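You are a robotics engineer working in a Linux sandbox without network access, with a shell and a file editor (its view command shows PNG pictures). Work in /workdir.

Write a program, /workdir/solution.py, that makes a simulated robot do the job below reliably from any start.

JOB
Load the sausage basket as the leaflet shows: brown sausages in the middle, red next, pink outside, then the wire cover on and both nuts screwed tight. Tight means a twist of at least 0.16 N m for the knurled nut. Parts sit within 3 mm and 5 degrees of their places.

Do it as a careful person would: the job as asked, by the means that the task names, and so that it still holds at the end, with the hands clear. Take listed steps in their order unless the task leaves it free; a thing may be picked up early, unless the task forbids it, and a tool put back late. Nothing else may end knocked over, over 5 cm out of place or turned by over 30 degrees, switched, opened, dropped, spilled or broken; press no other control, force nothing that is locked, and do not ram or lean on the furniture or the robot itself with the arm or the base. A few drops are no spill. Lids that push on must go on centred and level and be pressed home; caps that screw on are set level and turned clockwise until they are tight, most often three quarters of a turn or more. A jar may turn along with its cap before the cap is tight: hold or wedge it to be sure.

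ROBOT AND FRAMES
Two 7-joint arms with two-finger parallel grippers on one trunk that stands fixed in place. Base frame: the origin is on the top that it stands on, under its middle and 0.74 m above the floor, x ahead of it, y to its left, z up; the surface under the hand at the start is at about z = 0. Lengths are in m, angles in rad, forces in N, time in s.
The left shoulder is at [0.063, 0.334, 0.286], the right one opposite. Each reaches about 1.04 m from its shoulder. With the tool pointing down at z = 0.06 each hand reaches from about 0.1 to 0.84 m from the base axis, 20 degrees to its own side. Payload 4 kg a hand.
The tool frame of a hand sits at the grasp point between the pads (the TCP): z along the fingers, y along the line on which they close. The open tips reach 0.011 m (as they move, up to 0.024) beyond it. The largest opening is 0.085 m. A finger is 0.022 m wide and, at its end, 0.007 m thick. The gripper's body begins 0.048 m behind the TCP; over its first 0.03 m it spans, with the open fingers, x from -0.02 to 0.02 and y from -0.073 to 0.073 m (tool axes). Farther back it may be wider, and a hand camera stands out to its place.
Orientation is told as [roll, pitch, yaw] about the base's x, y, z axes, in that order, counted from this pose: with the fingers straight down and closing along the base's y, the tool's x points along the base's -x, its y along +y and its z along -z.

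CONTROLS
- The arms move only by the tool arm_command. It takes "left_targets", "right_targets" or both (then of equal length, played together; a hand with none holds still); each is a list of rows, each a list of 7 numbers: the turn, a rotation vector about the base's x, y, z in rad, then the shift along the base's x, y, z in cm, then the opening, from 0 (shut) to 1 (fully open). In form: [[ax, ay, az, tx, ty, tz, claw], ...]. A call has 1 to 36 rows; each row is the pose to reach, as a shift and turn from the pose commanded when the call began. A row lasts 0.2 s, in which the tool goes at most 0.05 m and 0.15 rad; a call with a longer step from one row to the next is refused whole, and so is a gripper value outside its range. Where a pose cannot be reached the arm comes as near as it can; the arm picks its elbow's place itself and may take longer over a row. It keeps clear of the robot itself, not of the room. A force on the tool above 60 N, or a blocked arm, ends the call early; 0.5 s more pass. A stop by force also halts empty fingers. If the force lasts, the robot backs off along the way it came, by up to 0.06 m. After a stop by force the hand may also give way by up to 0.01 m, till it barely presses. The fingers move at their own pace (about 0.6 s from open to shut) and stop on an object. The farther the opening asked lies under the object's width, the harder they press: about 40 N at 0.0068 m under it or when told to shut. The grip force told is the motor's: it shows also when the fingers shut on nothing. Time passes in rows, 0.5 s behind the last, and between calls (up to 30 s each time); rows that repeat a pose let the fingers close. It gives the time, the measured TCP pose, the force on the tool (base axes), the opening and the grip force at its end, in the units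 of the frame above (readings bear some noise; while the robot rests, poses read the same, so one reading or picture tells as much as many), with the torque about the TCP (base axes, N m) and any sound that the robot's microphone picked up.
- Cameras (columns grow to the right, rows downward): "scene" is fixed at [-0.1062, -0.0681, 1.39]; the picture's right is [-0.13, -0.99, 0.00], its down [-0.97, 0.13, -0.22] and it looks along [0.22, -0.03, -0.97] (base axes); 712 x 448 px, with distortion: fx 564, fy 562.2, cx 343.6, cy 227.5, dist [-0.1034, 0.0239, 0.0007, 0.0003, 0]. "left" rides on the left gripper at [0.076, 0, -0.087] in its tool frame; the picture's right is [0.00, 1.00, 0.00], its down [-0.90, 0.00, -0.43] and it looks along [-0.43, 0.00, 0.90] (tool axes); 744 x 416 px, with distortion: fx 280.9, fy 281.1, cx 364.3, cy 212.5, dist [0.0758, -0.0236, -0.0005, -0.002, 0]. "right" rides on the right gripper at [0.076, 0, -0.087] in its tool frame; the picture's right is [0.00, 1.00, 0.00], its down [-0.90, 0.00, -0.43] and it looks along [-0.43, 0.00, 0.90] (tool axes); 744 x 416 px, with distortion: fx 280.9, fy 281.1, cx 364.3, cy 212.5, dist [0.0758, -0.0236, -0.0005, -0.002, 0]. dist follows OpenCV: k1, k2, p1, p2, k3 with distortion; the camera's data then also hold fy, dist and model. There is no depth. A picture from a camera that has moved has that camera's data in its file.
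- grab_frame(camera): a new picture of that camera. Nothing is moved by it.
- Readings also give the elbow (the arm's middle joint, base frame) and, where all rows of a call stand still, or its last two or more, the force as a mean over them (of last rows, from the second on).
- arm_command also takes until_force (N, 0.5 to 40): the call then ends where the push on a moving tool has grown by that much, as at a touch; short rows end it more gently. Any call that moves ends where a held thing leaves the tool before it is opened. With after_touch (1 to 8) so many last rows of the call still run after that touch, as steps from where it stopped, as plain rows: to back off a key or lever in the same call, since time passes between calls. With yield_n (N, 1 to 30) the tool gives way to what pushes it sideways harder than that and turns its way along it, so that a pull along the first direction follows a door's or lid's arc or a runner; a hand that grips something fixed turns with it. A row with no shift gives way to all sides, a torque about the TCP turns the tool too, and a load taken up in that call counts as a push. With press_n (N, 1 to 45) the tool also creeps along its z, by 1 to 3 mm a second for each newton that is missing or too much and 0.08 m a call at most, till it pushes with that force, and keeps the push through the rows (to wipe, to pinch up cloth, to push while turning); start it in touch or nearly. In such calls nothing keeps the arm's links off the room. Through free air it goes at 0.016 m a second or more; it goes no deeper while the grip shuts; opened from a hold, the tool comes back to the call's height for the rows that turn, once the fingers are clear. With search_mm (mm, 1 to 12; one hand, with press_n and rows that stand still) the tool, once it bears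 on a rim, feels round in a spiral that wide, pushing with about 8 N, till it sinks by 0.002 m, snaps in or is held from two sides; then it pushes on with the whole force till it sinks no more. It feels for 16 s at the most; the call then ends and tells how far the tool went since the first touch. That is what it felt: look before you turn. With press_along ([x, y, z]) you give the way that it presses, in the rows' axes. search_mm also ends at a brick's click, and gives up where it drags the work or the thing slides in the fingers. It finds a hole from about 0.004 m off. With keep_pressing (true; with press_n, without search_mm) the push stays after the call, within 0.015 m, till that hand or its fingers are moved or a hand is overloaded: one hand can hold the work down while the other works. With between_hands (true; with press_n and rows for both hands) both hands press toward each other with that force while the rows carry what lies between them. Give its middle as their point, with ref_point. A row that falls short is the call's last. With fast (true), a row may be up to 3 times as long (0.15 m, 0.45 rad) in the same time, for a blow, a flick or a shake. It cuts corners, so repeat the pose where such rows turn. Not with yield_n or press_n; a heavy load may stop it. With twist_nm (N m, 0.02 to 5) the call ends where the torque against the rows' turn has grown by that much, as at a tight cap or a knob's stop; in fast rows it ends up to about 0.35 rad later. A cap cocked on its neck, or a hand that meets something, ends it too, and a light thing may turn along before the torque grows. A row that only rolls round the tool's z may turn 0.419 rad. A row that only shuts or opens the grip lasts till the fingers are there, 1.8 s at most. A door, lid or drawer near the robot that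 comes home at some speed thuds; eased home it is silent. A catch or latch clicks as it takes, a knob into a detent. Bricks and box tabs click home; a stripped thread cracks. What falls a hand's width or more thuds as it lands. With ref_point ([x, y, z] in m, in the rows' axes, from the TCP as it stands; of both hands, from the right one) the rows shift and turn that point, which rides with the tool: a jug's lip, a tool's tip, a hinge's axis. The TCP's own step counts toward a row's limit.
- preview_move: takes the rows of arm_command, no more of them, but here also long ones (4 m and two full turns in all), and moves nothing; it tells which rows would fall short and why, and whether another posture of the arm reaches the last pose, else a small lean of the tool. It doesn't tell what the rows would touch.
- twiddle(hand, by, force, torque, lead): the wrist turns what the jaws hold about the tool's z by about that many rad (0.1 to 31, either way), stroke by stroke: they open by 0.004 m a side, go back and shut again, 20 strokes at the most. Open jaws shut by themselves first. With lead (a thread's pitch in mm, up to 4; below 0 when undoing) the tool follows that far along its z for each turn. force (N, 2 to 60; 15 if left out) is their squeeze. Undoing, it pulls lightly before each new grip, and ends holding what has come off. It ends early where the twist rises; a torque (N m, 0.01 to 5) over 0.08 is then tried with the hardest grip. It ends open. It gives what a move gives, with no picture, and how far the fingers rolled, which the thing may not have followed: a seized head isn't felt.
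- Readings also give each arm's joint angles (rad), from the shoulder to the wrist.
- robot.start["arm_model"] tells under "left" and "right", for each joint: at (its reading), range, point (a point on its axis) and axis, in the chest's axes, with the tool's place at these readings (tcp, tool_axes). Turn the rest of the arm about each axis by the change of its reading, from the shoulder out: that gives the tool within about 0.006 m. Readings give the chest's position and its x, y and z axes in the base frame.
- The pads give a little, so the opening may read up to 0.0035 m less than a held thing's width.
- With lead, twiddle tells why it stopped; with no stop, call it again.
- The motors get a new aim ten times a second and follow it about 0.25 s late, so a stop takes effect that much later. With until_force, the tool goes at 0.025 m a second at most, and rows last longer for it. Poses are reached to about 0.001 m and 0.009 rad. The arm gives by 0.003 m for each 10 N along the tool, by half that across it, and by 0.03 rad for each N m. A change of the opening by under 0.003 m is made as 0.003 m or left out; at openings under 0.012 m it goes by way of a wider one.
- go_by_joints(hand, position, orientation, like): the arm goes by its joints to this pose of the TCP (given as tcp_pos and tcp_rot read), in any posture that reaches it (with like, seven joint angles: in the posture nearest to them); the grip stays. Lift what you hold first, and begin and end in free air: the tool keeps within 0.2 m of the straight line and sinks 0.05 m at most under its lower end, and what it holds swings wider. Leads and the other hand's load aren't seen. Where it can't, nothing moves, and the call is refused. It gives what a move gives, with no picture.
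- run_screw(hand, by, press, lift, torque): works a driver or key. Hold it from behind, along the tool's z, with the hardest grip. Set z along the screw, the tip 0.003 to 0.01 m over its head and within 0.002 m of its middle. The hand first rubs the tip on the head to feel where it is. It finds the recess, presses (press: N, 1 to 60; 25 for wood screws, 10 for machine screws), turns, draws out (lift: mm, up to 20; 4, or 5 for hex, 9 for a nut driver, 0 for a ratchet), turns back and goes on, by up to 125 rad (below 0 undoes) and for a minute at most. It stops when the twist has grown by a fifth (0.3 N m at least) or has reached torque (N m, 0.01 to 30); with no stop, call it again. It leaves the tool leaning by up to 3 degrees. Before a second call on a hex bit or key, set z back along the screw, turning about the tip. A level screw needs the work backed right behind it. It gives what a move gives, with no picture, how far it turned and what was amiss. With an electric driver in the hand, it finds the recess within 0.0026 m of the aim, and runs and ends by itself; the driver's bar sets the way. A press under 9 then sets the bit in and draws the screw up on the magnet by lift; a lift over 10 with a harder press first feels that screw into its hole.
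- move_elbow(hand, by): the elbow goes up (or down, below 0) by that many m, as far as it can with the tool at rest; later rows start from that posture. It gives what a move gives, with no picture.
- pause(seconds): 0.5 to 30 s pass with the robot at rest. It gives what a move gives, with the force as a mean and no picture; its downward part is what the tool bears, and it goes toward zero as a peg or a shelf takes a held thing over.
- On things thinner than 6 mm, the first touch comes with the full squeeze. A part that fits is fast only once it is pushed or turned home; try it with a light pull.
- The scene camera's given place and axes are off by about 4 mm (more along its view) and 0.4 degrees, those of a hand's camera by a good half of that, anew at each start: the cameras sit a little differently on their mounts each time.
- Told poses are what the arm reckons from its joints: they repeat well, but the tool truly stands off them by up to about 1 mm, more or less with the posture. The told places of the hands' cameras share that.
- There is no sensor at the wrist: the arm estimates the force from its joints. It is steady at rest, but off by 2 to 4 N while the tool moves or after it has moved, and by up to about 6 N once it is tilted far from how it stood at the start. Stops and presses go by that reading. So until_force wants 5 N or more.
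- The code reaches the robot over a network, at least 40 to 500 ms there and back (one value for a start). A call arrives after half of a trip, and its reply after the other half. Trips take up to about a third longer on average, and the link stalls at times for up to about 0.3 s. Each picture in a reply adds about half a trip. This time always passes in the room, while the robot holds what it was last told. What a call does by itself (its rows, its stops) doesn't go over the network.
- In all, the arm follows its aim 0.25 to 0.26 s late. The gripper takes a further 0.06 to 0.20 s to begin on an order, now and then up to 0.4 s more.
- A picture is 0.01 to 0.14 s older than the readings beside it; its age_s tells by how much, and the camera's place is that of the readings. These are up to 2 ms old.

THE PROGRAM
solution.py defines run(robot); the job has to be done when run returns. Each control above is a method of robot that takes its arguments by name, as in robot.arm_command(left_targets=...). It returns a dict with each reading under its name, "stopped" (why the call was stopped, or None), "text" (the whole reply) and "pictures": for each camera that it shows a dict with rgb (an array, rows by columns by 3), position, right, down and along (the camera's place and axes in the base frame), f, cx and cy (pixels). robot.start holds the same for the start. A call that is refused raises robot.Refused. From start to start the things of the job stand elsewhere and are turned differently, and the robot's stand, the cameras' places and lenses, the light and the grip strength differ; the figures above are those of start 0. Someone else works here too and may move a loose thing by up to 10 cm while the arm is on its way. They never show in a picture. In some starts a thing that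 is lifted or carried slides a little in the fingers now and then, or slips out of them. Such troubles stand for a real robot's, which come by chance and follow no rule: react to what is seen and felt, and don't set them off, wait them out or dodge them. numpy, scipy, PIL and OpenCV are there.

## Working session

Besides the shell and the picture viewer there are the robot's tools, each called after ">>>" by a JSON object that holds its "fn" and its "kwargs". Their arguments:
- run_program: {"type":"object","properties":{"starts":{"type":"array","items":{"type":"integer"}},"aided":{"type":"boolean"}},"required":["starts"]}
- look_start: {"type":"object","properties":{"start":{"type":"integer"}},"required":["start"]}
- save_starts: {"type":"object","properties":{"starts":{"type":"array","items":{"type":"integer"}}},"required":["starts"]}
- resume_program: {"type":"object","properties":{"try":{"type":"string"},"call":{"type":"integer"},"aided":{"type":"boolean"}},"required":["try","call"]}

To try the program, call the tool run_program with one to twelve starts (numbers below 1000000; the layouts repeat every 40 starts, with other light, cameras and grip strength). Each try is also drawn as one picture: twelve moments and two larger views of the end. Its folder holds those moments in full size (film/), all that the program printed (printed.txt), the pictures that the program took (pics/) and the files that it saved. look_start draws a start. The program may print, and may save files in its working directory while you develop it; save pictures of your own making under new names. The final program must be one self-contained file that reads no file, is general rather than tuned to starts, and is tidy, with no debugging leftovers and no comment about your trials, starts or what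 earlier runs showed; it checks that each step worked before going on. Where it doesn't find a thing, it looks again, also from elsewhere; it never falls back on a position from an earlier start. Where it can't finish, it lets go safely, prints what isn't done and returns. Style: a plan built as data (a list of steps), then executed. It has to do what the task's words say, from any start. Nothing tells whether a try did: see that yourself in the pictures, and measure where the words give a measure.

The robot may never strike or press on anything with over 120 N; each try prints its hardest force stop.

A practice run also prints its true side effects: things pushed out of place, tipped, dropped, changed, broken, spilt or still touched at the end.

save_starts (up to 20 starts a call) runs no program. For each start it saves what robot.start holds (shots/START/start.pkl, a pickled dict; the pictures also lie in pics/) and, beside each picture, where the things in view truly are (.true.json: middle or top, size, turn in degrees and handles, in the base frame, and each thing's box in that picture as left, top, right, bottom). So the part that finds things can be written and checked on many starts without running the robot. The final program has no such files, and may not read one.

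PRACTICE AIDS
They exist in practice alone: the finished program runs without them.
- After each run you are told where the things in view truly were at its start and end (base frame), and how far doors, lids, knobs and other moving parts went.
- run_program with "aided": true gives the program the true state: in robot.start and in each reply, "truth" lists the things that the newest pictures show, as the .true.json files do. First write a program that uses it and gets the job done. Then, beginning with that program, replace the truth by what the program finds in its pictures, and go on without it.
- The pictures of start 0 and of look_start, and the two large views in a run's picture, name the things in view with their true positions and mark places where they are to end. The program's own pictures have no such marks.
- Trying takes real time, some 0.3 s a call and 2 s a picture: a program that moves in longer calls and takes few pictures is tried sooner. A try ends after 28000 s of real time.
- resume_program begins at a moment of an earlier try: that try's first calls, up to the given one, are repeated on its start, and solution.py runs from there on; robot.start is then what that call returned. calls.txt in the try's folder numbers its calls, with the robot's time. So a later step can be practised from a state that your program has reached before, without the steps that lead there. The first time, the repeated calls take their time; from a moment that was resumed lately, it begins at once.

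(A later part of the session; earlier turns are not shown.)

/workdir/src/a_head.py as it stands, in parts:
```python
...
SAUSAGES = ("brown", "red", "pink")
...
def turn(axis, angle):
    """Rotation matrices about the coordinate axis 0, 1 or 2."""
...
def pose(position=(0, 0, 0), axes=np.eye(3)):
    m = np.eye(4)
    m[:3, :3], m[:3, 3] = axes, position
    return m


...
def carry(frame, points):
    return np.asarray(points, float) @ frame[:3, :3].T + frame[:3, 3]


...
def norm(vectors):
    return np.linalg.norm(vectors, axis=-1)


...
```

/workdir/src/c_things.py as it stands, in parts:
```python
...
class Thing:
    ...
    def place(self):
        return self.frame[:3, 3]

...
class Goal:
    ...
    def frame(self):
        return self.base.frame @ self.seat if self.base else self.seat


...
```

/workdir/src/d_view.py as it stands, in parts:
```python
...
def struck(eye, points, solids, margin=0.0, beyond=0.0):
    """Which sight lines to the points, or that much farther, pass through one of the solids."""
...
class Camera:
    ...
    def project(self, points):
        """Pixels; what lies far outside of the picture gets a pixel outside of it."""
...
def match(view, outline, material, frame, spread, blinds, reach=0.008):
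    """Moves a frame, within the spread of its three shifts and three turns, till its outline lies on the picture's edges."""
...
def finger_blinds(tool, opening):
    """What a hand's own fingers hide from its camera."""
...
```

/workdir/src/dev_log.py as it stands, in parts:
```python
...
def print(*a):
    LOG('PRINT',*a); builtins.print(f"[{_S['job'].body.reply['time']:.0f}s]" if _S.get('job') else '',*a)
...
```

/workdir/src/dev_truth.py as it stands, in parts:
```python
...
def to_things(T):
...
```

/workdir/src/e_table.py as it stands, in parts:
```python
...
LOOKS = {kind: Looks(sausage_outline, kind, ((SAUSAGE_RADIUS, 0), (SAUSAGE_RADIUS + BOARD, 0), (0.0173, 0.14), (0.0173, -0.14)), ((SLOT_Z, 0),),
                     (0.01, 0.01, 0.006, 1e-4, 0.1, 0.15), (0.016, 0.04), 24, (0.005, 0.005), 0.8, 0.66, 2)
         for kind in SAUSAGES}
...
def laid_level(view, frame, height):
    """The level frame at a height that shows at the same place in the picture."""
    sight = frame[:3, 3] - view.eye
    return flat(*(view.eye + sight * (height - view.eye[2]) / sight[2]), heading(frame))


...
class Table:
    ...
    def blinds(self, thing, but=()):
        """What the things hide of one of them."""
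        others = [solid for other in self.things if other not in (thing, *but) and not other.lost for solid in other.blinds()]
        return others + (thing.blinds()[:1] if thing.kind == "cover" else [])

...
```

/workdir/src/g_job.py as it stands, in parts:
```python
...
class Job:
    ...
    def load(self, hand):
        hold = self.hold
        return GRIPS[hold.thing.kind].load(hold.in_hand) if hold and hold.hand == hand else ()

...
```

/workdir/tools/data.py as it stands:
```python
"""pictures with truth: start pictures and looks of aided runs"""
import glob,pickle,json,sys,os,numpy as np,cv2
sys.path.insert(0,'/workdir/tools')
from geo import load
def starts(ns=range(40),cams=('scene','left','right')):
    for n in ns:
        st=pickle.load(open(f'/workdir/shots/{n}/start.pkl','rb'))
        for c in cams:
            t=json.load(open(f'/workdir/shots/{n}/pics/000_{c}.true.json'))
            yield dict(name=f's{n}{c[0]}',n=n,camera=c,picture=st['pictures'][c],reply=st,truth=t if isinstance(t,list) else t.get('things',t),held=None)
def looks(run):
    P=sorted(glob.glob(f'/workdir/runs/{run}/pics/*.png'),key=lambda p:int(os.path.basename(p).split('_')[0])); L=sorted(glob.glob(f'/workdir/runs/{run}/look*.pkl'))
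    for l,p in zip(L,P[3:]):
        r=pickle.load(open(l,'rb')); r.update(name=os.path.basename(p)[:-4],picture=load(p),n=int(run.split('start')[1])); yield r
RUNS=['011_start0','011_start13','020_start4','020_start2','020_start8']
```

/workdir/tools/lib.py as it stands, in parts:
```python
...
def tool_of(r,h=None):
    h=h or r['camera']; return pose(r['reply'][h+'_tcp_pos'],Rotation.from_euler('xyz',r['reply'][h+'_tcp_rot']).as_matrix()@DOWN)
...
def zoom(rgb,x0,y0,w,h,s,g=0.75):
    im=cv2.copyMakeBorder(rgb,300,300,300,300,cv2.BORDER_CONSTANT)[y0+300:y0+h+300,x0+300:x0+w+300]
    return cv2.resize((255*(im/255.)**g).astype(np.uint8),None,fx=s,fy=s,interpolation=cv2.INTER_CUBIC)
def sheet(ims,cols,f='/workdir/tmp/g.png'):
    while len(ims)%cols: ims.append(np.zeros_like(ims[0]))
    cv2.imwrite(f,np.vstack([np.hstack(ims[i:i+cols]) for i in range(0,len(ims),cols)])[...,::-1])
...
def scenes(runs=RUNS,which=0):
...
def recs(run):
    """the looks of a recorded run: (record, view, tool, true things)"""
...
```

```bash
cd /workdir; export OMP_NUM_THREADS=1; cat > tmp/col4.py <<'E'
exec(open('/workdir/tools/lib.py').read())
import pickle
rows=pickle.load(open('tmp/col3.pkl','rb'))
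def feat(r,centre,half,q):
    sel=(abs(r['A']-centre(r['a0']))<half)[None]&r['ok']
    if sel.sum()<15: return None
    t=r['tones'][sel]
    if q==50: return np.median(t,0)
    k=t[:,2]>=np.percentile(t[:,2],2*q-100); return np.median(t[k],0)
for label,flt in (('far',lambda r:0.24<r['d']<0.5),('near',lambda r:r['d']<0.24),('steep far',lambda r:0.24<r['d']<0.5 and r['elev']>0.7)):
  for nm,centre,half,q in (('eye',lambda a:a,0.5,50),('top',lambda a:a/3,0.5,50),('top70',lambda a:a/3,0.6,70),('half',lambda a:a/2,0.7,65)):
    F={k:np.array([f for r in rows if r['kind']==k and flt(r) for f in [feat(r,centre,half,q)] if f is not None]) for k in SAUSAGES}
    s=f'{label:9s}{nm:6s}'
    for c in (0,1,1.5,2):
        g=lambda k:F[k][:,2]-c*F[k][:,0]
        s+=f' c{c}: P{np.percentile(g("pink"),[0,2])} B{np.percentile(g("brown"),[98,100])}'
    print(s,'| R',np.percentile(F['red'][:,0],[0,2]),np.percentile(F['brown'][:,0],[98,100]),len(F['pink']))
E
python tmp/col4.py
```

```text
far      eye    c0: P[-0.98  0.17] B[0.12 0.13] c1: P[-1.   -0.06] B[-0.1  -0.08] c1.5: P[-1.01 -0.19] B[-0.21 -0.18] c2: P[-1.04 -0.31] B[-0.32 -0.28] | R [0.41 0.53] [0.37 0.39] 266
far      top    c0: P[-0.99  0.34] B[0.13 0.18] c1: P[-0.99  0.23] B[-0.08 -0.02] c1.5: P[-1.03  0.15] B[-0.18 -0.12] c2: P[-1.06  0.07] B[-0.28 -0.22] | R [0.26 0.48] [0.36 0.38] 266
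far      top70  c0: P[-0.98  0.38] B[0.16 0.22] c1: P[-0.98  0.26] B[-0.03  0.03] c1.5: P[-0.97  0.2 ] B[-0.13 -0.06] c2: P[-0.97  0.14] B[-0.22 -0.16] | R [0.24 0.43] [0.35 0.37] 266
far      half   c0: P[-0.98  0.36] B[0.13 0.18] c1: P[-0.98  0.24] B[-0.07 -0.01] c1.5: P[-0.98  0.16] B[-0.16 -0.11] c2: P[-0.98  0.09] B[-0.26 -0.21] | R [0.25 0.46] [0.36 0.37] 266
near     eye    c0: P[0.21 0.25] B[-0.    0.04] c1: P[0.   0.05] B[-0.24 -0.18] c1.5: P[-0.1  -0.05] B[-0.35 -0.29] c2: P[-0.2  -0.15] B[-0.47 -0.4 ] | R [0.55 0.58] [0.36 0.37] 72
near     top    c0: P[0.3  0.33] B[0.12 0.18] c1: P[0.09 0.15] B[-0.08 -0.04] c1.5: P[-0.01  0.05] B[-0.17 -0.15] c2: P[-0.11 -0.05] B[-0.27 -0.26] | R [0.45 0.5 ] [0.36 0.37] 72
near     top70  c0: P[0.37 0.38] B[0.18 0.25] c1: P[0.18 0.21] B[-0.01  0.05] c1.5: P[0.08 0.12] B[-0.11 -0.05] c2: P[-0.02  0.02] B[-0.2  -0.14] | R [0.41 0.45] [0.35 0.36] 72
near     half   c0: P[0.34 0.34] B[0.14 0.2 ] c1: P[0.15 0.16] B[-0.06 -0.02] c1.5: P[0.05 0.07] B[-0.17 -0.12] c2: P[-0.05 -0.03] B[-0.28 -0.23] | R [0.44 0.49] [0.35 0.37] 72
steep fareye    c0: P[-0.5   0.29] B[0.12 0.13] c1: P[-0.63  0.11] B[-0.09 -0.08] c1.5: P[-0.69  0.02] B[-0.2  -0.18] c2: P[-0.75 -0.08] B[-0.31 -0.28] | R [0.52 0.55] [0.36 0.37] 175
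steep fartop    c0: P[-0.84  0.39] B[0.12 0.14] c1: P[-0.94  0.25] B[-0.08 -0.07] c1.5: P[-0.99  0.17] B[-0.18 -0.17] c2: P[-1.04  0.09] B[-0.29 -0.27] | R [0.45 0.5 ] [0.36 0.37] 175
steep fartop70  c0: P[0.33 0.4 ] B[0.16 0.16] c1: P[0.24 0.29] B[-0.04 -0.02] c1.5: P[0.18 0.22] B[-0.13 -0.1 ] c2: P[0.11 0.15] B[-0.22 -0.17] | R [0.43 0.46] [0.31 0.37] 175
steep farhalf   c0: P[0.28 0.39] B[0.13 0.14] c1: P[0.15 0.27] B[-0.07 -0.05] c1.5: P[0.09 0.2 ] B[-0.17 -0.15] c2: P[0.03 0.12] B[-0.27 -0.24] | R [0.44 0.48] [0.34 0.37] 175
```

```bash
cd /workdir; export OMP_NUM_THREADS=1; cat > tmp/col5.py <<'E'
exec(open('/workdir/tools/lib.py').read())
import pickle
rows=pickle.load(open('tmp/col3.pkl','rb'))
def feat(r):
    sel=(abs(r['A']-r['a0']/3)<0.6)[None]&r['ok']; sel2=(abs(r['A']-r['a0'])<0.6)[None]&r['ok']
    if sel.sum()<40 or sel2.sum()<40: return None
    t=r['tones'][sel]; u=r['tones'][sel2]
    return np.percentile(u[:,0],65),np.percentile(t[:,2]-t[:,0],70),np.percentile(t[:,2],70)
ims=[]
for k in SAUSAGES:
    R=[(r,feat(r)) for r in rows if r['kind']==k and feat(r)]; F=np.array([f for _,f in R]); print(k,len(R),*[np.percentile(F[:,i],[0,1,3,50,97,99,100]) for i in range(3)],sep='\n  ')
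    key={'pink':lambda x:x[1][1],'brown':lambda x:-x[1][1],'red':lambda x:x[1][0]}[k]
    for r,f in sorted(R,key=key)[:7]:
        im=r['im'].copy(); cv2.putText(im,r['name'][-12:],(2,12),0,0.4,(255,0,0),1); cv2.putText(im,f"{np.array(f)} d{r['d']:.2f}",(2,150),0,0.35,(255,255,0),1); ims.append(im)
sheet(ims,7)
E
python tmp/col5.py
```

```text
brown
  483
  [0.22 0.23 0.23 0.3  0.38 0.39 0.42]
  [-0.7  -0.57 -0.52 -0.21 -0.03 -0.01  0.05]
  [-0.35 -0.27 -0.2   0.03  0.16  0.19  0.24]
red
  433
  [0.45 0.56 0.63 0.77 0.93 0.95 0.96]
  [-1.28 -1.19 -1.15 -0.64 -0.3  -0.19  0.36]
  [-0.44 -0.35 -0.3  -0.02  0.17  0.23  0.5 ]
pink
  362
  [0.   0.02 0.05 0.16 0.25 0.26 0.28]
  [0.18 0.21 0.24 0.41 0.55 0.57 0.67]
  [0.33 0.36 0.39 0.5  0.62 0.65 0.78]
```

View /workdir/tmp/g.png

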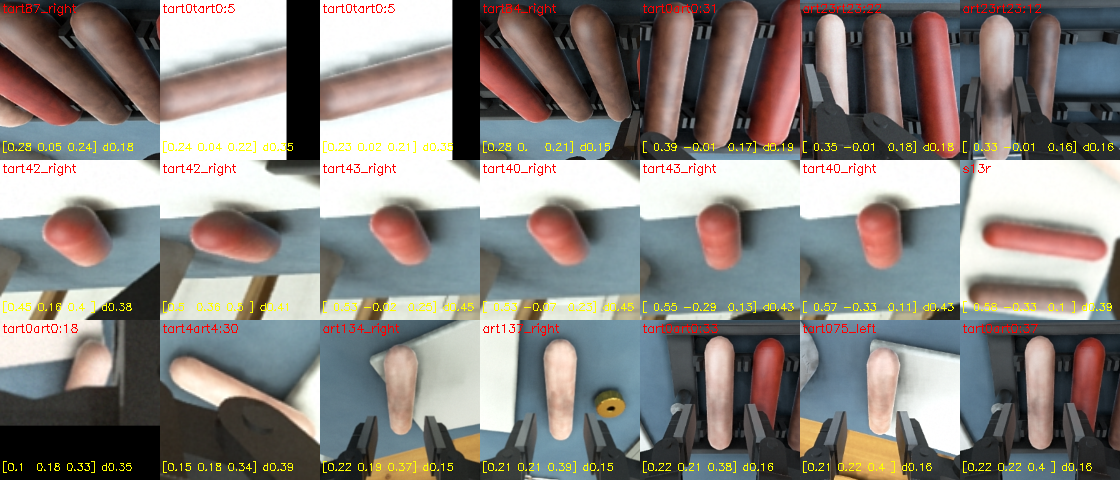

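```bash
cd /workdir; export OMP_NUM_THREADS=1; grep -n "SLID" runs/*/log.txt | head -30; cat > tmp/calls.py <<'E'
import pickle,sys,numpy as np
np.set_printoptions(precision=4,suppress=True,linewidth=220)
R=pickle.load(open(f'/workdir/runs/{sys.argv[1]}/rec.pkl','rb')); a,b=int(sys.argv[2]),int(sys.argv[3]); n=0
for i,(name,k,rep) in enumerate(R[1:],1):
    if name=='grab_frame': n+=1
    if not a<=n<b: continue
    if isinstance(rep,str): print(i,name,'REFUSED',rep[:150]); continue
    if name=='grab_frame': print(i,'look',n); continue
    h=k.get('hand') or ('left' if 'left_targets' in k else 'right' if 'right_targets' in k else h)
    rows=k.get(h+'_targets'); s=f"{len(rows)}x{np.array(rows[-1])}" if rows else ''
    print(i,name[:7],h[0],s,{x:y for x,y in k.items() if x in('until_force','twist_nm')} or '',f"t{rep['time']:.1f}",np.array(rep[h+'_tcp_pos']),'F',np.array(rep[h+'_ft_force']).round(0),'o',rep[h+'_opening'],'STOP '+rep['stopped'][-60:] if rep['stopped'] else '')
E
python tmp/calls.py 026_start0 42 45; sed -n 120,200p runs/026_start0/log.txt
```

```text
runs/026_start23/log.txt:37:  SLID [-1.2  1.3  3.6] tilt 6
runs/026_start23/log.txt:40:  SLID [-0.9  0.2  4.1] tilt 7
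199 look 42
200 arm_com l 5x[ 0.0016  0.0037  0.0013 -2.045   0.1705 -7.3302  0.2294]  t397.6 [ 0.2449 -0.205   0.0711] F [ 1. -1.  1.] o 0.0224 
201 look 43
202 arm_com l 2x[-0.0005 -0.006   0.0015 -0.0149 -0.0802 -0.7539  0.2294]  t399.4 [ 0.2453 -0.206   0.0639] F [-1. -1.  2.] o 0.0224 
203 arm_com l 2x[ 0.0001  0.0029  0.0015 -0.0549  0.0198 -0.0339  0.2294]  t400.6 [ 0.2443 -0.206   0.0638] F [-0. -2.  1.] o 0.0224 
204 arm_com l 2x[ 0.002   0.0028  0.0009  0.0451  0.0198 -0.0239  0.2294]  t401.8 [ 0.2457 -0.2046  0.0633] F [ 0. -1.  0.] o 0.0224 
205 arm_com l 3x[0.     0.     0.     0.     0.     2.5    0.2294]  t403.2 [ 0.2453 -0.2057  0.0884] F [-0. -0. -0.] o 0.0224 
206 arm_com l 2x[ 0.      0.      0.      1.146  -0.0723  3.66    0.2294]  t404.4 [ 0.2569 -0.2056  0.1248] F [0. 1. 1.] o 0.0224 
207 go_by_j l   t405.6 [ 0.267  -0.2076  0.1427] F [ 0. -0.  1.] o 0.0224 
208 look 44
209 arm_com l 5x[-0.0006 -0.0038  0.0002 -2.1881  0.2417 -7.105   0.2294]  t408.0 [ 0.2446 -0.2045  0.0726] F [ 2. -1.  2.] o 0.0224 
take left cover open 0.018 F 39.2 cost 0.1 pitch -0.0
  held a 0.77 s 0.47 [0.2 0.  0.2] 0.0
  look49 l t447 z0.19 miss[] co*(-0.0,0.2,0.5,0.6°)
  held a 0.62 s 0.47 [-0.   0.   0.1] -0.0
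  look50 l t449 z0.11 miss[] co*(1.1,-0.1,0.5,0.6°)
   stop arm_command stopped in row 8 (left hand): the force on the tool changed by as much
  lower short 2.7
withdraw []
  look51 l t465 z0.25 miss[] co(1.1,0.5,0.3,0.5°) ba(-0.0,-0.1,0.9,0.5°)
inspect co[ 0.6 -0.  38.9]P
  look52 l t470 z0.13 miss[] ba(1.2,-0.2,0.8,0.6°) nu(0.7,0.6,-0.1)
  look53 l t472 z0.06 miss[] nu(0.7,0.2,-0.0)
  lower short 0.2
take left nut open 0.0248 F 40.0 cost 0.1 pitch -0.0
  held a 0.84 s 1.0 [ 0.  -0.1  0.1] -0.0
  look54 l t485 z0.18 miss[] ba(0.2,-0.1,-0.0,0.6°) nu*(0.9,0.4,0.5)
  held a 0.82 s 1.0 [-0.1  0.   0. ] -0.0
  look55 l t487 z0.10 miss[] ba(-0.2,0.1,0.1,0.6°) nu*(0.8,0.1,0.3)
   stop arm_command stopped in row 8 (left hand): the force on the tool changed by as much
  lower short 2.9
  thread False
  held a 0.78 s 1.0 [-1.   0.1 -0.2] -0.0
  look56 l t502 z0.11 miss[] ba(0.2,-0.4,0.5,-0.1°) nu*(1.3,0.1,0.4)
   stop arm_command stopped in row 8 (left hand): the force on the tool changed by as much
   stop arm_command stopped in row 2 (left hand): the force on the tool changed by as much
  lower short 4.7
  thread False
  held a 0.83 s 1.0 [-0.2  0.   0.3] -0.0
  look57 l t521 z0.11 miss[] ba(0.4,-0.7,0.4,-0.2°) nu*(1.6,0.0,0.9)
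   stop arm_command stopped in row 8 (left hand): the force on the tool changed by as much
  lower short 2.3
  thread True
withdraw [(0.08, False)]
  look58 l t542 z0.23 miss[] ba(1.4,-0.5,0.2,-0.1°)
inspect nu[126.8   0.2  57. ]
  look59 l t546 z0.13 miss[] nu(0.5,-0.0,-0.4)
  look60 l t549 z0.06 miss[] nu(0.9,-0.1,-0.4)
  lower short -0.7
take left nut open 0.0245 F 39.6 cost 0.0 pitch 0.3
  held a 0.82 s 1.0 [-0.8  0.   3.8] -0.0
  look61 l t563 z0.18 miss[] nu*(0.2,-1.7,4.1) ba(0.2,-0.3,0.3,-0.2°)
  held a 0.8 s 1.0 [-0.1 -0.1  0.2] -0.0
  look62 l t565 z0.10 miss[] nu*(0.1,-2.1,3.4) ba(0.1,-0.6,0.1,0.1°)
   stop arm_command stopped in row 8 (left hand): the force on the tool changed by as much
   stop arm_command stopped in row 2 (left hand): the force on the tool changed by as much
  lower short 5.5
  thread True
withdraw [(0.08, False), (0.08, False)]
  look63 l t592 z0.22 miss[] ba(-0.6,-0.0,0.3,-0.2°)
inspect nu[-124.6   -0.5   60.3] nu[127.3  -0.2  57. ]
  look64 l t608 z0.18 miss[] nu(0.0,3.7,3.3) ba(0.1,0.8,0.2,-0.2°)
  look65 l t610 z0.11 miss[] nu(0.3,1.4,0.0) ba(0.4,1.0,0.2,-0.2°)
  lower short -0.3
PRINT looks 65 cpu 54
```

```bash
cd /workdir; export OMP_NUM_THREADS=1; python tmp/calls.py 026_start0 29 30; python tmp/calls.py 026_start0 55 58 | cut -c1-200; cat > tmp/tr.py <<'E'
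import pickle,sys
R=pickle.load(open(f'/workdir/runs/{sys.argv[1]}/rec.pkl','rb')); n=0
for name,k,rep in R[1:]:
    if name=='grab_frame':
        n+=1
        if str(n) in sys.argv[3:]: print(n,[(t['name'][:4],t['centre'],t['yaw'],t['tilt']) for t in rep['truth'] if any(s in t['name'] for s in sys.argv[2].split(','))])
E
python tmp/tr.py 026_start0 pork,basket 27 28 29 30 31
```

```text
133 look 29
134 arm_com r 2x[ 0.0008  0.0001 -0.0001  0.0267  0.0252 -0.6954  0.2294]  t278.9 [ 0.2521 -0.0176  0.0622] F [-0. -2.  1.] o 0.0219 
135 arm_com r 2x[-0.0012  0.0003 -0.0001  0.0267 -0.0148 -0.0554  0.2294]  t280.1 [ 0.2522 -0.0178  0.0609] F [-0. -3.  1.] o 0.0219 
136 arm_com r 2x[-0.0012  0.0003 -0.0001  0.0167  0.0052  0.0746  0.2294]  t281.3 [ 0.252  -0.0178  0.0621] F [-1. -3. -0.] o 0.0219 
137 arm_com r 8x[-0.0012  0.0003 -0.0001  0.0367  0.0052 -2.2454  0.2294] {'until_force': 6} t283.8 [ 0.253  -0.018   0.0434] F [-0. -2.  2.] o 0.0219 STOP ose now lies on the row's line, as far along as the tool got
138 pause r   t285.2 [ 0.2532 -0.0181  0.0434] F [-0. -2.  2.] o 0.0219 
139 arm_com r 2x[-0.0012  0.0003 -0.0001 -0.0833  0.0352 -0.3754  0.2294] {'until_force': 6} t286.6 [ 0.253  -0.018   0.0434] F [-0. -2.  2.] o 0.0219 STOP ose now lies on the row's line, as far along as the tool got
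140 pause r   t288.0 [ 0.2531 -0.0181  0.0433] F [-0. -2.  2.] o 0.0219 
141 arm_com r 1x[0.     0.     0.     0.     0.     0.     0.3412]  t289.2 [ 0.253  -0.0187  0.0433] F [-0. -4.  2.] o 0.0287 
142 arm_com r 4x[0.     0.     0.     0.     0.     2.8    0.3412]  t290.8 [ 0.253  -0.0179  0.0715] F [-2. -1.  1.] o 0.0292 
143 arm_com r 1x[0.     0.     0.     0.     0.     0.     0.4235]  t292.0 [ 0.2529 -0.0181  0.0713] F [-2. -1.  1.] o 0.0364 
144 arm_com r 5x[-0.0019  0.0011  0.002   0.0424 -0.0246  7.4998  0.4235]  t293.8 [ 0.2525 -0.0182  0.1464] F [-1. -1.  1.] o 0.0364 
145 go_by_j r   t297.5 [ 0.3533 -0.105   0.2132] F [-1. -0.  2.] o 0.0364 
256 look 55
257 arm_com l 2x[-0.0029 -0.0022  0.0045 -0.0447 -0.0123 -0.7225  0.    ]  t488.9 [0.2518 0.0159 0.097 ] F [0. 0. 0.] o 0.0248 
258 arm_com l 2x[-0.0008 -0.0004 -0.0045  0.0353 -0.0123 -0.0225  0.    ]  t490.1 [0.2529 0.0156 0.097 ] F [-1. -0.  0.] o 0.0248 
259 arm_com l 2x[-0.0008 -0.0004  0.0065 -0.0747  0.0177 -0.0225  0.    ]  t491.3 [0.252  0.0158 0.0967] F [-0.  0. -1.] o 0.0248 
260 arm_com l 8x[-0.0008 -0.0004 -0.0045  0.0153 -0.0023 -2.1925  0.    ] {'until_force': 6} t493.9 [0.2523 0.0156 0.0777] F [ 0. -0.  1.] o 0.024 STOP ose now lies on the row's line, as far along as 
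261 arm_com l 4x[-0.      0.     -0.5    -0.0052  0.0134 -0.108   0.    ]  t495.5 [0.252  0.0153 0.0776] F [ 1. -1.  2.] o 0.024 
262 arm_com l 2x[0.   0.   0.   0.   0.   0.25 0.  ]  t496.6 [0.2519 0.0154 0.0798] F [-0. -0.  0.] o 0.024 
263 arm_com l 2x[0.   0.   0.   0.   0.   0.25 0.  ]  t497.8 [0.252  0.0154 0.0818] F [-0. -0.  0.] o 0.024 
264 arm_com l 5x[ 0.0037  0.0021  0.601   0.0318  0.0177 -0.4084  0.    ]  t499.6 [0.2521 0.0156 0.0778] F [1. 0. 2.] o 0.024 
265 arm_com l 7x[ 0.0023  0.0005 -0.0997  0.0053  0.0177  2.6975  0.    ]  t501.8 [0.252  0.0161 0.1053] F [ 1. -1.  2.] o 0.024 
266 look 56
267 arm_com l 2x[-0.0008  0.0039  0.0011 -0.3384 -0.0563 -0.7961  0.    ]  t503.6 [0.2489 0.0151 0.0966] F [-0. -0. -0.] o 0.024 
268 arm_com l 2x[-0.0014 -0.005   0.0011 -0.0284  0.0437  0.0739  0.    ]  t504.8 [0.2484 0.0152 0.098 ] F [-1. -1.  0.] o 0.024 
269 arm_com l 2x[ 0.0012  0.0038  0.0011  0.0216  0.0337 -0.0661  0.    ]  t506.0 [0.2488 0.0163 0.0969] F [ 1. -2.  1.] o 0.024 
270 arm_com l 8x[-0.0014 -0.005   0.0011 -0.0184 -0.0763 -2.1561  0.    ] {'until_force': 6} t508.5 [0.2488 0.0148 0.08  ] F [ 1. -0.  2.] o 0.024 STOP ose now lies on the row's line, as far along as 
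271 pause l   t509.9 [0.2489 0.0148 0.08  ] F [ 1. -0.  2.] o 0.024 
272 arm_com l 2x[ 0.0002  0.0039  0.0011 -0.0284  0.0737 -0.4661  0.    ] {'until_force': 6} t511.3 [0.2487 0.0151 0.08  ] F [ 1. -0.  2.] o 0.024 STOP ose now lies on the row's line, as far along as 
273 pause l   t512.7 [0.2489 0.0149 0.08  ] F [ 1. -0.  1.] o 0.024 
274 arm_com l 4x[ 0.     -0.     -0.5     0.0174  0.0586 -0.108   0.    ]  t514.3 [0.2492 0.0162 0.0799] F [ 0. -0.  4.] o 0.024 
275 arm_com l 2x[0.   0.   0.   0.   0.   0.25 0.  ]  t515.5 [0.2493 0.0163 0.0813] F [ 1. -3.  2.] o 0.024 
276 arm_com l 2x[0.   0.   0.   0.   0.   0.25 0.  ]  t516.6 [0.249  0.0159 0.0839] F [-0. -1.  1.] o 0.024 
277 arm_com l 5x[-0.0056  0.0026  0.6    -0.0099 -0.1124 -0.3884  0.    ]  t518.4 [0.2483 0.0144 0.0801] F [-1. -2.  2.] o 0.024 
278 arm_com l 7x[ 0.0069 -0.0032 -0.0981  0.0316  0.1137  2.5239  0.    ]  t520.6 [0.2491 0.0159 0.1055] F [ 1. -1. -2.] o 0.024 
279 look 57
280 arm_com l 2x[-0.0064  0.0037 -0.0032  0.2305 -0.0846 -0.8454  0.    ]  t522.4 [0.2518 0.015  0.0962] F [-1. -1. -0.] o 0.024 
281 arm_com l 2x[ 0.0024  0.0011 -0.0032 -0.0395  0.0054  0.0846  0.    ]  t523.6 [0.2508 0.0149 0.0973] F [-1. -1. -0.] o 0.024 
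282 arm_com l 2x[ 0.0024  0.0011  0.0058  0.0605  0.0154 -0.0254  0.    ]  t524.8 [0.2518 0.0153 0.097 ] F [-1. -2. -0.] o 0.024 
283 arm_com l 8x[ 0.001  -0.0068 -0.0032 -0.0395 -0.0246 -2.1954  0.    ] {'until_force': 6} t527.4 [0.2513 0.0153 0.0773] F [-2.  0.  1.] o 0.024 STOP ose now lies on the row's line, as far along as 
284 arm_com l 4x[-0.     -0.     -0.5     0.0192  0.0668 -0.108   0.    ]  t529.0 [0.2513 0.0155 0.0772] F [-1.  0.  4.] o 0.024 
285 arm_com l 2x[0.   0.   0.   0.   0.   0.25 0.  ]  t530.2 [0.2513 0.0155 0.0772] F [-0. -1. -2.] o 0.024 
286 arm_com l 2x[0.   0.   0.   0.   0.   0.25 0.  ]  t531.4 [0.2512 0.0156 0.0775] F [ -1.  -3. -10.] o 0.024 
287 arm_com l 1x[ 0.    0.    0.    0.    0.   -0.25  0.  ]  t532.4 [0.2514 0.0156 0.077 ] F [-1. -4. -6.] o 0.024 
288 arm_com l 1x[0.     0.     0.     0.     0.     0.     0.3882]  t534.2 [0.2514 0.0155 0.0771] F [ 0. -1.  1.] o 0.0332 
289 arm_com l 4x[0.     0.     0.     0.     0.     2.8    0.3882]  t535.8 [0.2514 0.0158 0.1063] F [ 1. -1.  0.] o 0.0332 
290 arm_com l 1x[0.     0.     0.     0.     0.     0.     0.4706]  t537.0 [0.2516 0.016  0.1067] F [ 1. -1.  0.] o 0.0405 
291 arm_com l 5x[ 0.      0.      0.     -0.009  -0.0747  7.34    0.4706]  t538.8 [0.2511 0.0152 0.1804] F [ 1. -1. -0.] o 0.0405 
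292 go_by_j l   t542.1 [ 0.2118 -0.074   0.2268] F [-1. -1.  1.] o 0.0405 
27 [('saus', [0.245, -0.112, 0.026], -94.0, 0), ('pork', [0.338, 0.205, 0.016], 81.0, 7), ('pork', [0.169, -0.361, 0.02], 177.0, 2)]
28 [('saus', [0.245, -0.112, 0.026], -94.0, 0), ('pork', [0.253, -0.018, 0.127], 86.0, 3), ('pork', [0.169, -0.361, 0.02], 177.0, 2)]
29 [('saus', [0.245, -0.112, 0.026], -94.0, 0), ('pork', [0.252, -0.018, 0.051], 86.0, 3), ('pork', [0.169, -0.361, 0.02], 177.0, 2)]
30 [('saus', [0.245, -0.111, 0.026], -94.0, 0), ('pork', [0.253, -0.018, 0.026], 86.0, 0), ('pork', [0.169, -0.361, 0.02], 177.0, 2)]
31 [('saus', [0.245, -0.111, 0.026], -94.0, 0), ('pork', [0.253, -0.018, 0.026], 86.0, 0), ('pork', [0.169, -0.361, 0.02], 177.0, 2)]
```

```bash
cd /workdir; export OMP_NUM_THREADS=1; cat > tmp/cmd.py <<'E'
import pickle,sys,numpy as np
np.set_printoptions(precision=2,suppress=True,linewidth=220)
seqs=[]
for run in ('025_start0','026_start0','026_start23','026_start4'):
    R=pickle.load(open(f'/workdir/runs/{run}/rec.pkl','rb')); cmd={}; cur={}
    for name,k,rep in R[1:]:
        if isinstance(rep,str) or name in('grab_frame','pause'): continue
        h=k.get('hand') or ('left' if 'left_targets' in k else 'right'); p=np.array(rep[h+'_tcp_pos'])
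        if name=='go_by_joints': cmd[h]=np.array(k['position']); cur[h]=[('j',(p-cmd[h])*1000,0)]; seqs.append(cur[h]); continue
        if rep['stopped'] or h not in cmd or 'until_force' in k: cmd.pop(h,None); continue
        d=np.array(k[h+'_targets'][-1][3:6])/100; cmd[h]=cmd[h]+d; cur[h].append(('a',(p-cmd[h])*1000,np.linalg.norm(d)*1000))
L=[s for s in seqs if len(s)>3]
for s in L[:14]: print(' '.join(f'{e}' for _,e,d in s))
for i in range(5):
    E=np.array([s[i][1] for s in L if len(s)>i]); print(i,len(E),'mean',E.mean(0),'sd',E.std(0))
for i in range(4):
    A=np.array([np.r_[s[i][1],s[i+1][1]] for s in L if len(s)>i+1]); print(i,[round(np.corrcoef(A[:,j],A[:,j+3])[0,1],2) for j in range(3)])
E
python tmp/cmd.py
```

```text
[ 0.03 -0.22 -0.16] [-0.41 -0.22 -0.14] [-0.01  0.15 -0.49] [ 0.1   0.42 -0.13] [ 0.3   0.08 -0.17]
[-0.16 -0.24 -0.17] [-0.32 -0.03 -0.6 ] [-0.16  0.27  0.09] [-0.61 -0.44 -0.23] [ 0.05  0.06 -0.34]
[-1.08  0.02 -0.35] [-0.4   0.29 -0.7 ] [ 0.1  -0.14  0.49] [-0.29 -0.27 -0.23] [-0.58 -0.3  -0.95]
[ 0.27 -0.4  -0.31] [-0.03  0.84 -0.45] [-0.33  0.21 -0.35] [ 0.38  0.28 -0.54] [-0.21  0.16  0.07]
[-0.33  0.08 -0.08] [-0.18  0.73  0.04] [-0.52 -0.23 -0.59] [-0.36 -0.28 -0.12]
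[ 0.13 -0.08  0.41] [-0.33  0.26 -0.39] [-0.61  0.25 -0.09] [ 0.2  -0.16 -0.69] [ 0.22 -0.37  0.12]
[0.04 0.35 0.75] [ 0.31 -0.09  0.64] [-0.01 -0.35 -0.04] [0.06 0.39 0.47] [0.03 0.14 0.38]
[-0.86 -0.48 -0.49] [-0.3   0.08  0.23] [-0.31 -0.26 -0.38] [-0.12 -0.71 -0.69] [-0.04 -0.35 -0.  ]
[-0.26  0.44 -0.37] [-0.06  0.37 -0.61] [ 0.24 -0.31  0.03] [ 0.04  0.02 -0.12] [-0.25  0.44 -0.37]
[-0.62 -0.42 -0.25] [ 0.14 -0.15 -0.42] [-0.36 -0.15 -0.02] [ 0.25 -0.49  0.38]
[-0.31 -0.3  -0.61] [-0.26 -0.23 -0.66] [ 0.14 -0.1  -0.58] [ 0.53  0.13 -0.3 ] [ 0.23  0.57 -0.22]
[-0.33  0.1  -0.53] [ 0.35 -0.04 -0.71] [-0.19  0.01 -0.02] [-0.13 -0.04 -0.03]
[0.12 0.02 0.3 ] [ 0.34  0.16 -0.71] [ 0.08  0.3  -0.16] [-0.09  0.25 -0.9 ] [-0.46  0.2  -0.45]
[-0.03  0.3  -0.59] [ 0.04 -0.25 -0.13] [-0.31  0.53  0.06] [ 0.23 -0.08 -0.66] [-0.02 -0.4  -0.27]
0 28 mean [-0.17 -0.06 -0.1 ] sd [0.32 0.26 0.38]
1 28 mean [-0.11  0.16 -0.22] sd [0.29 0.33 0.37]
2 28 mean [-0.07  0.06 -0.09] sd [0.4  0.35 0.31]
3 28 mean [ 0.01 -0.06 -0.09] sd [0.3  0.31 0.36]
4 21 mean [-0.01  0.04 -0.08] sd [0.35 0.35 0.39]
0 [np.float64(0.2), np.float64(-0.03), np.float64(0.25)]
1 [np.float64(-0.08), np.float64(0.02), np.float64(-0.13)]
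2 [np.float64(-0.31), np.float64(0.24), np.float64(0.14)]
3 [np.float64(0.41), np.float64(0.4), np.float64(0.48)]
```

```bash
cd /workdir; python - <<'E'
import pickle
R=pickle.load(open('runs/026_start0/rec.pkl','rb'))
print(R[137][2]['text'][:900]); print([k for k in R[137][2] if not k.startswith('left')])
seen=set()
import glob
for f in glob.glob('runs/02[56]*/rec.pkl'):
    for n,k,r in pickle.load(open(f,'rb'))[1:]:
        s=r if isinstance(r,str) else r.get('stopped')
        if s and s[30:70] not in seen: seen.add(s[30:70]); print(n,s)
E
grep -n -i "slid\|left the tool\|slip" runs/0[012]*/printed.txt | cut -c1-220 | head -20; sed -n 25,60p runs/026_start23/log.txt
```

```text
time: 283.8
left_tcp_pos: [0.271, 0.4439, 0.5325]
left_tcp_rot: [-0.002, 0.344, -2.642]
left_ft_force: [0.8, -1.2, -0.2]
left_moment: [0.22, 0.01, 0.02]
left_opening: 0.036
left_grip_force: 0.0
left_joint angles: [-0.476, -0.351, 0.01, 1.45, 0.009, 1.698, -0.01]
left_elbow: [-0.0709, 0.268, 0.6809]
right_tcp_pos: [0.253, -0.018, 0.0434]
right_tcp_rot: [-0.003, 0.005, -0.068]
right_ft_force: [-0.5, -1.7, 2.3]
right_moment: [0.49, 0.05, 0.05]
right_opening: 0.0219
right_grip_force: 8.3
right_joint angles: [0.724, 0.632, -0.398, 2.098, 0.485, 0.508, 1.588]
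right_elbow: [0.249, -0.171, 0.6269]
right joints allow a turn about the tool's z of: [6.283, -2.094]
chest position: [-0.0002, -0.0001, 0.2858]
chest axes: [[1.0, 0.0, 0.0], [0.0, 1.0, 0.0], [0.0, 0.0, 1.0]]
stopped in row 8 (right hand): the force on the tool changed by as much as was asked; the commanded pose now lies on the row's line
['stopped', 'text', 'time', 'right_tcp_pos', 'right_tcp_rot', 'right_ft_force', 'right_moment', 'right_opening', 'right_grip_force', 'right_joint angles', 'right_elbow', "right joints allow a turn about the tool's z of", 'chest position', 'chest axes', 'stopped in row 8 (right hand)']
arm_command stopped in row 8 (right hand): the force on the tool changed by as much as was asked; the commanded pose now lies on the row's line, as far along as the tool got
arm_command stopped in row 8 (left hand): the force on the tool changed by as much as was asked; the commanded pose now lies on the row's line, as far along as the tool got
go_by_joints stopped (right hand): the held thing left the tool; the commanded pose is now the measured one
go_by_joints it found no way there; nothing moved
runs/020_start2/printed.txt:19:TROUBLE 75.6 wire cover on the studs stopped in row 4 (left hand): the held thing left the tool; the commanded pose is now the measured one
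runs/025_start0/printed.txt:1:[253s] stopped (right hand): the held thing left the tool; the commanded pose is now the measured one
  held a 0.8 s 0.83 [-0.  -0.   0.1] -0.0
  look12 l t128 z0.07 miss['pink'] co(-0.4,-0.3,0.4,-0.0°) br*!=pink(-0.7,-0.0,1.0,0.4°) ba(-0.4,-0.4,0.1,0.4°)
  lower short 2.2
withdraw []
  look13 l t142 z0.23 miss['pink'] co(-1.2,-0.0,0.1,-0.1°) ba(-1.3,-0.6,-0.3,0.3°)
inspect br[-19.1  -0.8  26.2]P br[19.1 -0.4 26.4]P
  look14 l t159 z0.14 miss['pink'] re(-0.2,0.8,1.4,-0.6°)
  look15 l t163 z0.06 miss['pink'] re(-0.7,-0.7,3.5,-0.7°)
  lower short 0.5
take left red open 0.0231 F 14.5 cost 0.3 pitch 0.43
  held a 0.75 s 1.0 [ 0.7  0.  -0.3] -0.0
  look16 l t189 z0.14 miss['pink'] ba(-1.0,-0.7,0.1,0.3°) re*(1.1,-1.4,3.4,-0.4°)
  SLID [-1.2  1.3  3.6] tilt 6
  held a 0.75 s 1.0 [ 0.   0.  -0.6] -0.0
  look17 l t193 z0.07 miss['pink'] ba(-0.8,-0.6,0.2,0.3°) re*(1.6,-0.3,3.2,0.2°)
  SLID [-0.9  0.2  4.1] tilt 7
   stop arm_command stopped in row 8 (left hand): the force on the tool changed by as much
   stop arm_command stopped in row 2 (left hand): the force on the tool changed by as much
  lower short 3.6
withdraw []
  look18 l t209 z0.23 miss['pink'] co(-1.4,0.0,-0.2,-0.1°) ba(-1.5,-0.5,0.1,0.3°)
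inspect br[-19.1  -0.8  26.2]P br[18.4 -0.  26.5]P re[56.8  1.2 25.9]P
  look19 r t229 z0.12 miss['pink'] co(0.3,0.7,-0.2,0.0°) ba(-1.1,1.0,0.1,0.3°) re(0.1,-0.3,-0.7,-0.4°)
  look20 r t232 z0.06 miss['pink'] re(0.1,-0.1,-0.2,-0.4°)
  lower short 2.1
take right red open 0.0231 F 14.7 cost 0.5 pitch 0.56
  held a 0.67 s 1.0 [-0.8  0.1  0.6] 0.0
  look21 r t261 z0.13 miss['pink'] co(0.9,0.9,-0.0,-0.1°) ba(-0.3,0.2,-0.1,0.3°) re*(-0.0,-0.2,0.7,0.0°)
  held a 0.79 s 1.0 [ 0.1 -0.  -0.1] 0.0
  look22 r t264 z0.07 miss['pink'] ba(0.1,0.3,0.4,0.3°) re*(-0.2,0.4,0.6,0.5°)
   stop arm_command stopped in row 8 (right hand): the force on the tool changed by as muc
  lower short 1.9
withdraw []
  look23 r t278 z0.21 miss['pink'] co(0.3,0.3,0.7,-0.1°) ba(-0.5,0.0,0.0,0.3°)
inspect br[-18.6  -1.4  26.3]P br[18.4 -1.  26.5]P re[56.7  0.5 25.9]P re[-56.1  -0.4  26. ]P
  look24 r t297 z0.30 miss['pink']
```

```bash
cd /workdir; export OMP_NUM_THREADS=1; cat > tmp/lean.py <<'E'
exec(open('/workdir/tools/lib.py').read())
import pickle
def allviews():
    yield from scenes()
    for run in ('025_start0','026_start0','026_start23','026_start4'):
        for r in recs(run):
            T=tool_of(r)
            if T[2,3]>0.16: continue
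            v=r['view'](); things=to_things(r['truth'])[0]
            for t in things: t.bl=r['bl']+[s for u in things if u is not t for s in u.blinds()]; t.held=norm(t.place-carry(T,0.02*Z))<0.02
            yield r,v,T,things
H=[(0.0115,0),(0.0195,0)]+[(h,s*l) for h,l in((0.0158,0.105),(0.018,0.16)) for s in(1,-1)]
print(H); ims=[]
for r,v,T,things in allviews():
    for t in things:
        if t.kind not in SAUSAGES or t.held or t.place[2]>0.023 or T[2,3]>0.16 or norm(np.cross(t.place-T[:3,3],T[:3,2]))>0.03: continue
        L=LOOKS[t.kind]; free=match(v,L.outline,L.material,t.frame,L.spread,t.bl,0.01); slack=0.0005+0.003*norm(t.place-v.eye)
        A=[match(v,L.outline,L.material,laid_level(v,free.frame,h)@pose(axes=turn(1,l)),np.minimum(L.spread,(1,1,slack,0.005,0.005+0.3*abs(l),1)),t.bl,0.003).agreement for h,l in H]
        b=int(np.argmax(np.array(A)-[0.2*abs(l) for h,l in H]))
        if t.tilt>3 or abs(H[b][0]-t.place[2])>0.002:
            print(r['run'][4:],r['name'][-8:],t.kind,f'z{t.place[2]*1000:.0f} tilt{t.tilt} T{T[2,3]:.2f}',np.array(A),'->',H[b],f'free z{free.frame[2,3]*1000:.1f} {np.degrees(free.frame[2,0]):.1f} a{free.agreement:.2f}')
            if T[2,3]<0.1:
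                p=v.project(t.place[None])[0].astype(int); ims.append(zoom(r['picture']['rgb'],p[0]-100,p[1]-120,200,240,1,1))
sheet(ims[:12],6)
E
python tmp/lean.py
```

```text
[(0.0115, 0), (0.0195, 0), (0.0158, 0.105), (0.0158, -0.105), (0.018, 0.16), (0.018, -0.16)]
start0 22_right brown z20 tilt0 T0.14 [0.65 0.92 0.97 0.73 0.94 0.84] -> (0.0158, 0.105) free z17.9 -2.5 a0.94
start0 87_right red z19 tilt11 T0.14 [0.49 0.48 0.87 0.47 0.88 0.47] -> (0.0158, 0.105) free z15.4 -9.4 a0.89
start0 89_right red z19 tilt11 T0.06 [0.46 0.48 0.88 0.44 0.88 0.43] -> (0.0158, 0.105) free z16.7 -9.4 a0.88
start0 45_right pink z16 tilt7 T0.14 [0.65 0.82 0.62 0.87 0.69 0.87] -> (0.0158, -0.105) free z19.4 2.6 a0.88
start0 47_right pink z16 tilt7 T0.06 [0.52 0.7  0.5  0.88 0.67 0.87] -> (0.0158, -0.105) free z19.3 3.1 a0.86
start0 173_left pink z20 tilt0 T0.13 [0.65 0.54 0.64 0.7  0.63 0.68] -> (0.0158, -0.105) free z23.8 1.0 a0.75
start13 35_right pink z12 tilt173 T0.13 [0.95 0.58 0.94 0.87 0.95 0.5 ] -> (0.0115, 0) free z14.2 -1.9 a0.97
start13 37_right pink z12 tilt173 T0.06 [0.93 0.53 0.93 0.51 0.92 0.49] -> (0.0115, 0) free z14.4 -1.6 a0.94
start4 091_left red z17 tilt9 T0.13 [0.48 0.47 0.87 0.45 0.86 0.44] -> (0.0158, 0.105) free z15.9 -8.1 a0.88
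start4 093_left red z17 tilt9 T0.06 [0.42 0.47 0.86 0.4  0.88 0.4 ] -> (0.018, 0.16) free z16.8 -8.1 a0.87
start4 153_left pink z16 tilt6 T0.13 [0.61 0.78 0.91 0.55 0.9  0.61] -> (0.0158, 0.105) free z19.8 -2.5 a0.89
start4 155_left pink z16 tilt6 T0.06 [0.55 0.74 0.87 0.57 0.88 0.54] -> (0.0158, 0.105) free z18.3 -3.1 a0.87
start8 093_left red z20 tilt0 T0.07 [0.52 0.85 0.75 0.88 0.78 0.89] -> (0.0158, -0.105) free z17.9 1.0 a0.87
start0 tart0:13 red z19 tilt11 T0.14 [0.58 0.85 0.85 0.57 0.87 0.65] -> (0.0195, 0) free z22.5 -0.4 a0.91
start0 tart0:14 red z19 tilt11 T0.07 [0.49 0.82 0.78 0.49 0.83 0.51] -> (0.0195, 0) free z22.1 -0.8 a0.88
start0 tart0:23 pink z16 tilt7 T0.14 [0.6  0.77 0.55 0.87 0.61 0.86] -> (0.0158, -0.105) free z20.2 2.9 a0.86
start0 tart0:24 pink z16 tilt7 T0.06 [0.53 0.68 0.51 0.91 0.56 0.92] -> (0.018, -0.16) free z19.7 3.7 a0.91
start0 tart0:18 red z19 tilt11 T0.14 [0.6  0.87 0.87 0.65 0.88 0.75] -> (0.0195, 0) free z21.7 0.1 a0.91
start0 tart0:21 red z12 tilt34 T0.13 [0.91 0.71 0.75 0.93 0.62 0.91] -> (0.0115, 0) free z12.6 2.8 a0.93
start0 tart0:22 red z12 tilt34 T0.06 [0.89 0.5  0.78 0.91 0.48 0.9 ] -> (0.0115, 0) free z13.8 3.2 a0.90
start0 tart0:26 pink z16 tilt7 T0.13 [0.77 0.66 0.67 0.8  0.57 0.8 ] -> (0.0158, -0.105) free z17.8 3.7 a0.78
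start0 tart0:27 pink z16 tilt7 T0.06 [0.74 0.46 0.41 0.87 0.41 0.87] -> (0.0158, -0.105) free z17.6 7.8 a0.87
start23 tart23:5 brown z20 tilt0 T0.07 [0.54 0.87 0.87 0.55 0.91 0.53] -> (0.018, 0.16) free z18.9 -1.4 a0.88
start23 art23:14 red z16 tilt7 T0.14 [0.84 0.87 0.88 0.87 0.89 0.88] -> (0.0195, 0) free z16.3 -0.0 a0.88
start23 art23:15 red z16 tilt7 T0.06 [0.56 0.9  0.9  0.7  0.9  0.82] -> (0.0195, 0) free z18.4 -1.5 a0.91
start4 tart4:15 red z17 tilt9 T0.14 [0.72 0.46 0.87 0.46 0.88 0.46] -> (0.0158, 0.105) free z14.7 -6.7 a0.87
start4 tart4:16 red z17 tilt9 T0.06 [0.46 0.45 0.86 0.44 0.87 0.43] -> (0.0158, 0.105) free z16.1 -7.8 a0.86
start4 tart4:20 red z20 tilt21 T0.13 [0.56 0.93 0.66 0.81 0.76 0.86] -> (0.0195, 0) free z20.9 1.4 a0.94
start4 tart4:21 red z20 tilt21 T0.06 [0.54 0.8  0.53 0.8  0.54 0.81] -> (0.0195, 0) free z19.1 1.9 a0.82
```

View /workdir/tmp/g.png

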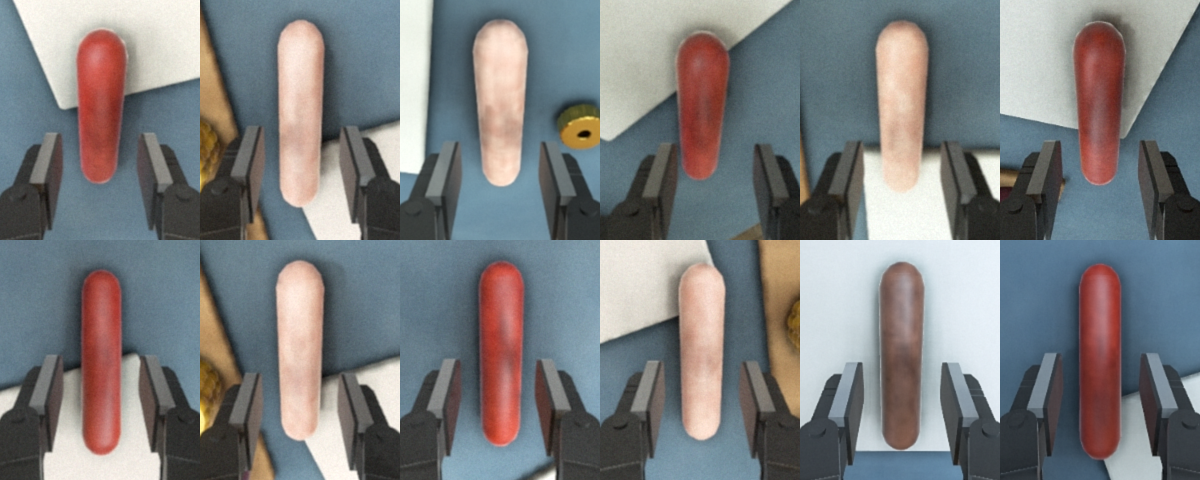

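```bash
cd /workdir; export OMP_NUM_THREADS=1; cat > tmp/bl.py <<'E'
exec(open('/workdir/tools/lib.py').read())
ims=[]
for spec in sys.argv[1:]:
    run,i=spec.split(':')
    for r in recs(run):
        if r['i']!=int(i): continue
        v=r['view'](); im=(255*(r['picture']['rgb']/255.)**0.7).astype(np.uint8)
        u=np.stack(np.meshgrid(np.arange(0,744,2),np.arange(0,416,2)),-1).astype(np.float32); pl=cv2.undistortPoints(u.reshape(-1,1,2),np.array([[v.focus[0],0,v.centre[0]],[0,v.focus[1],v.centre[1]],[0,0,1]]),np.array(v.lens))[:,0]
        P=carry(v.frame,np.c_[pl,np.ones(len(pl))]*0.14); hit=struck(v.eye,P,finger_blinds(tool_of(r),r['reply'][r['camera']+'_opening'])).reshape(u.shape[:2]).astype(np.uint8)
        cs,_=cv2.findContours(hit,cv2.RETR_LIST,cv2.CHAIN_APPROX_NONE); cv2.drawContours(im,[c*2 for c in cs],-1,(0,255,0),1); ims.append(im)
        print(spec,r['reply'][r['camera']+'_opening'],[(t['name'][:4],t['centre'],t['yaw'],t['tilt']) for t in r['truth'] if 'chor' in t['name']])
sheet(ims,2)
E
python tmp/bl.py 026_start0:18 026_start0:19 026_start4:30 026_start0:1
```

```text
026_start0:18 0.0355 [('chor', [0.125, 0.166, 0.019], 85.0, 11), ('chor', [0.241, -0.168, 0.026], -94.0, 0)]
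026_start0:19 0.0355 [('chor', [0.058, 0.106, 0.012], 63.0, 34), ('chor', [0.241, -0.168, 0.026], -94.0, 0)]
026_start4:30 0.0364 [('chor', [0.214, -0.351, 0.026], 85.0, 0), ('chor', [0.207, -0.466, 0.026], -95.0, 29)]
026_start0:1 0.0852 [('chor', [0.125, 0.166, 0.019], 85.0, 11), ('chor', [0.245, -0.386, 0.02], -4.0, 0)]
```

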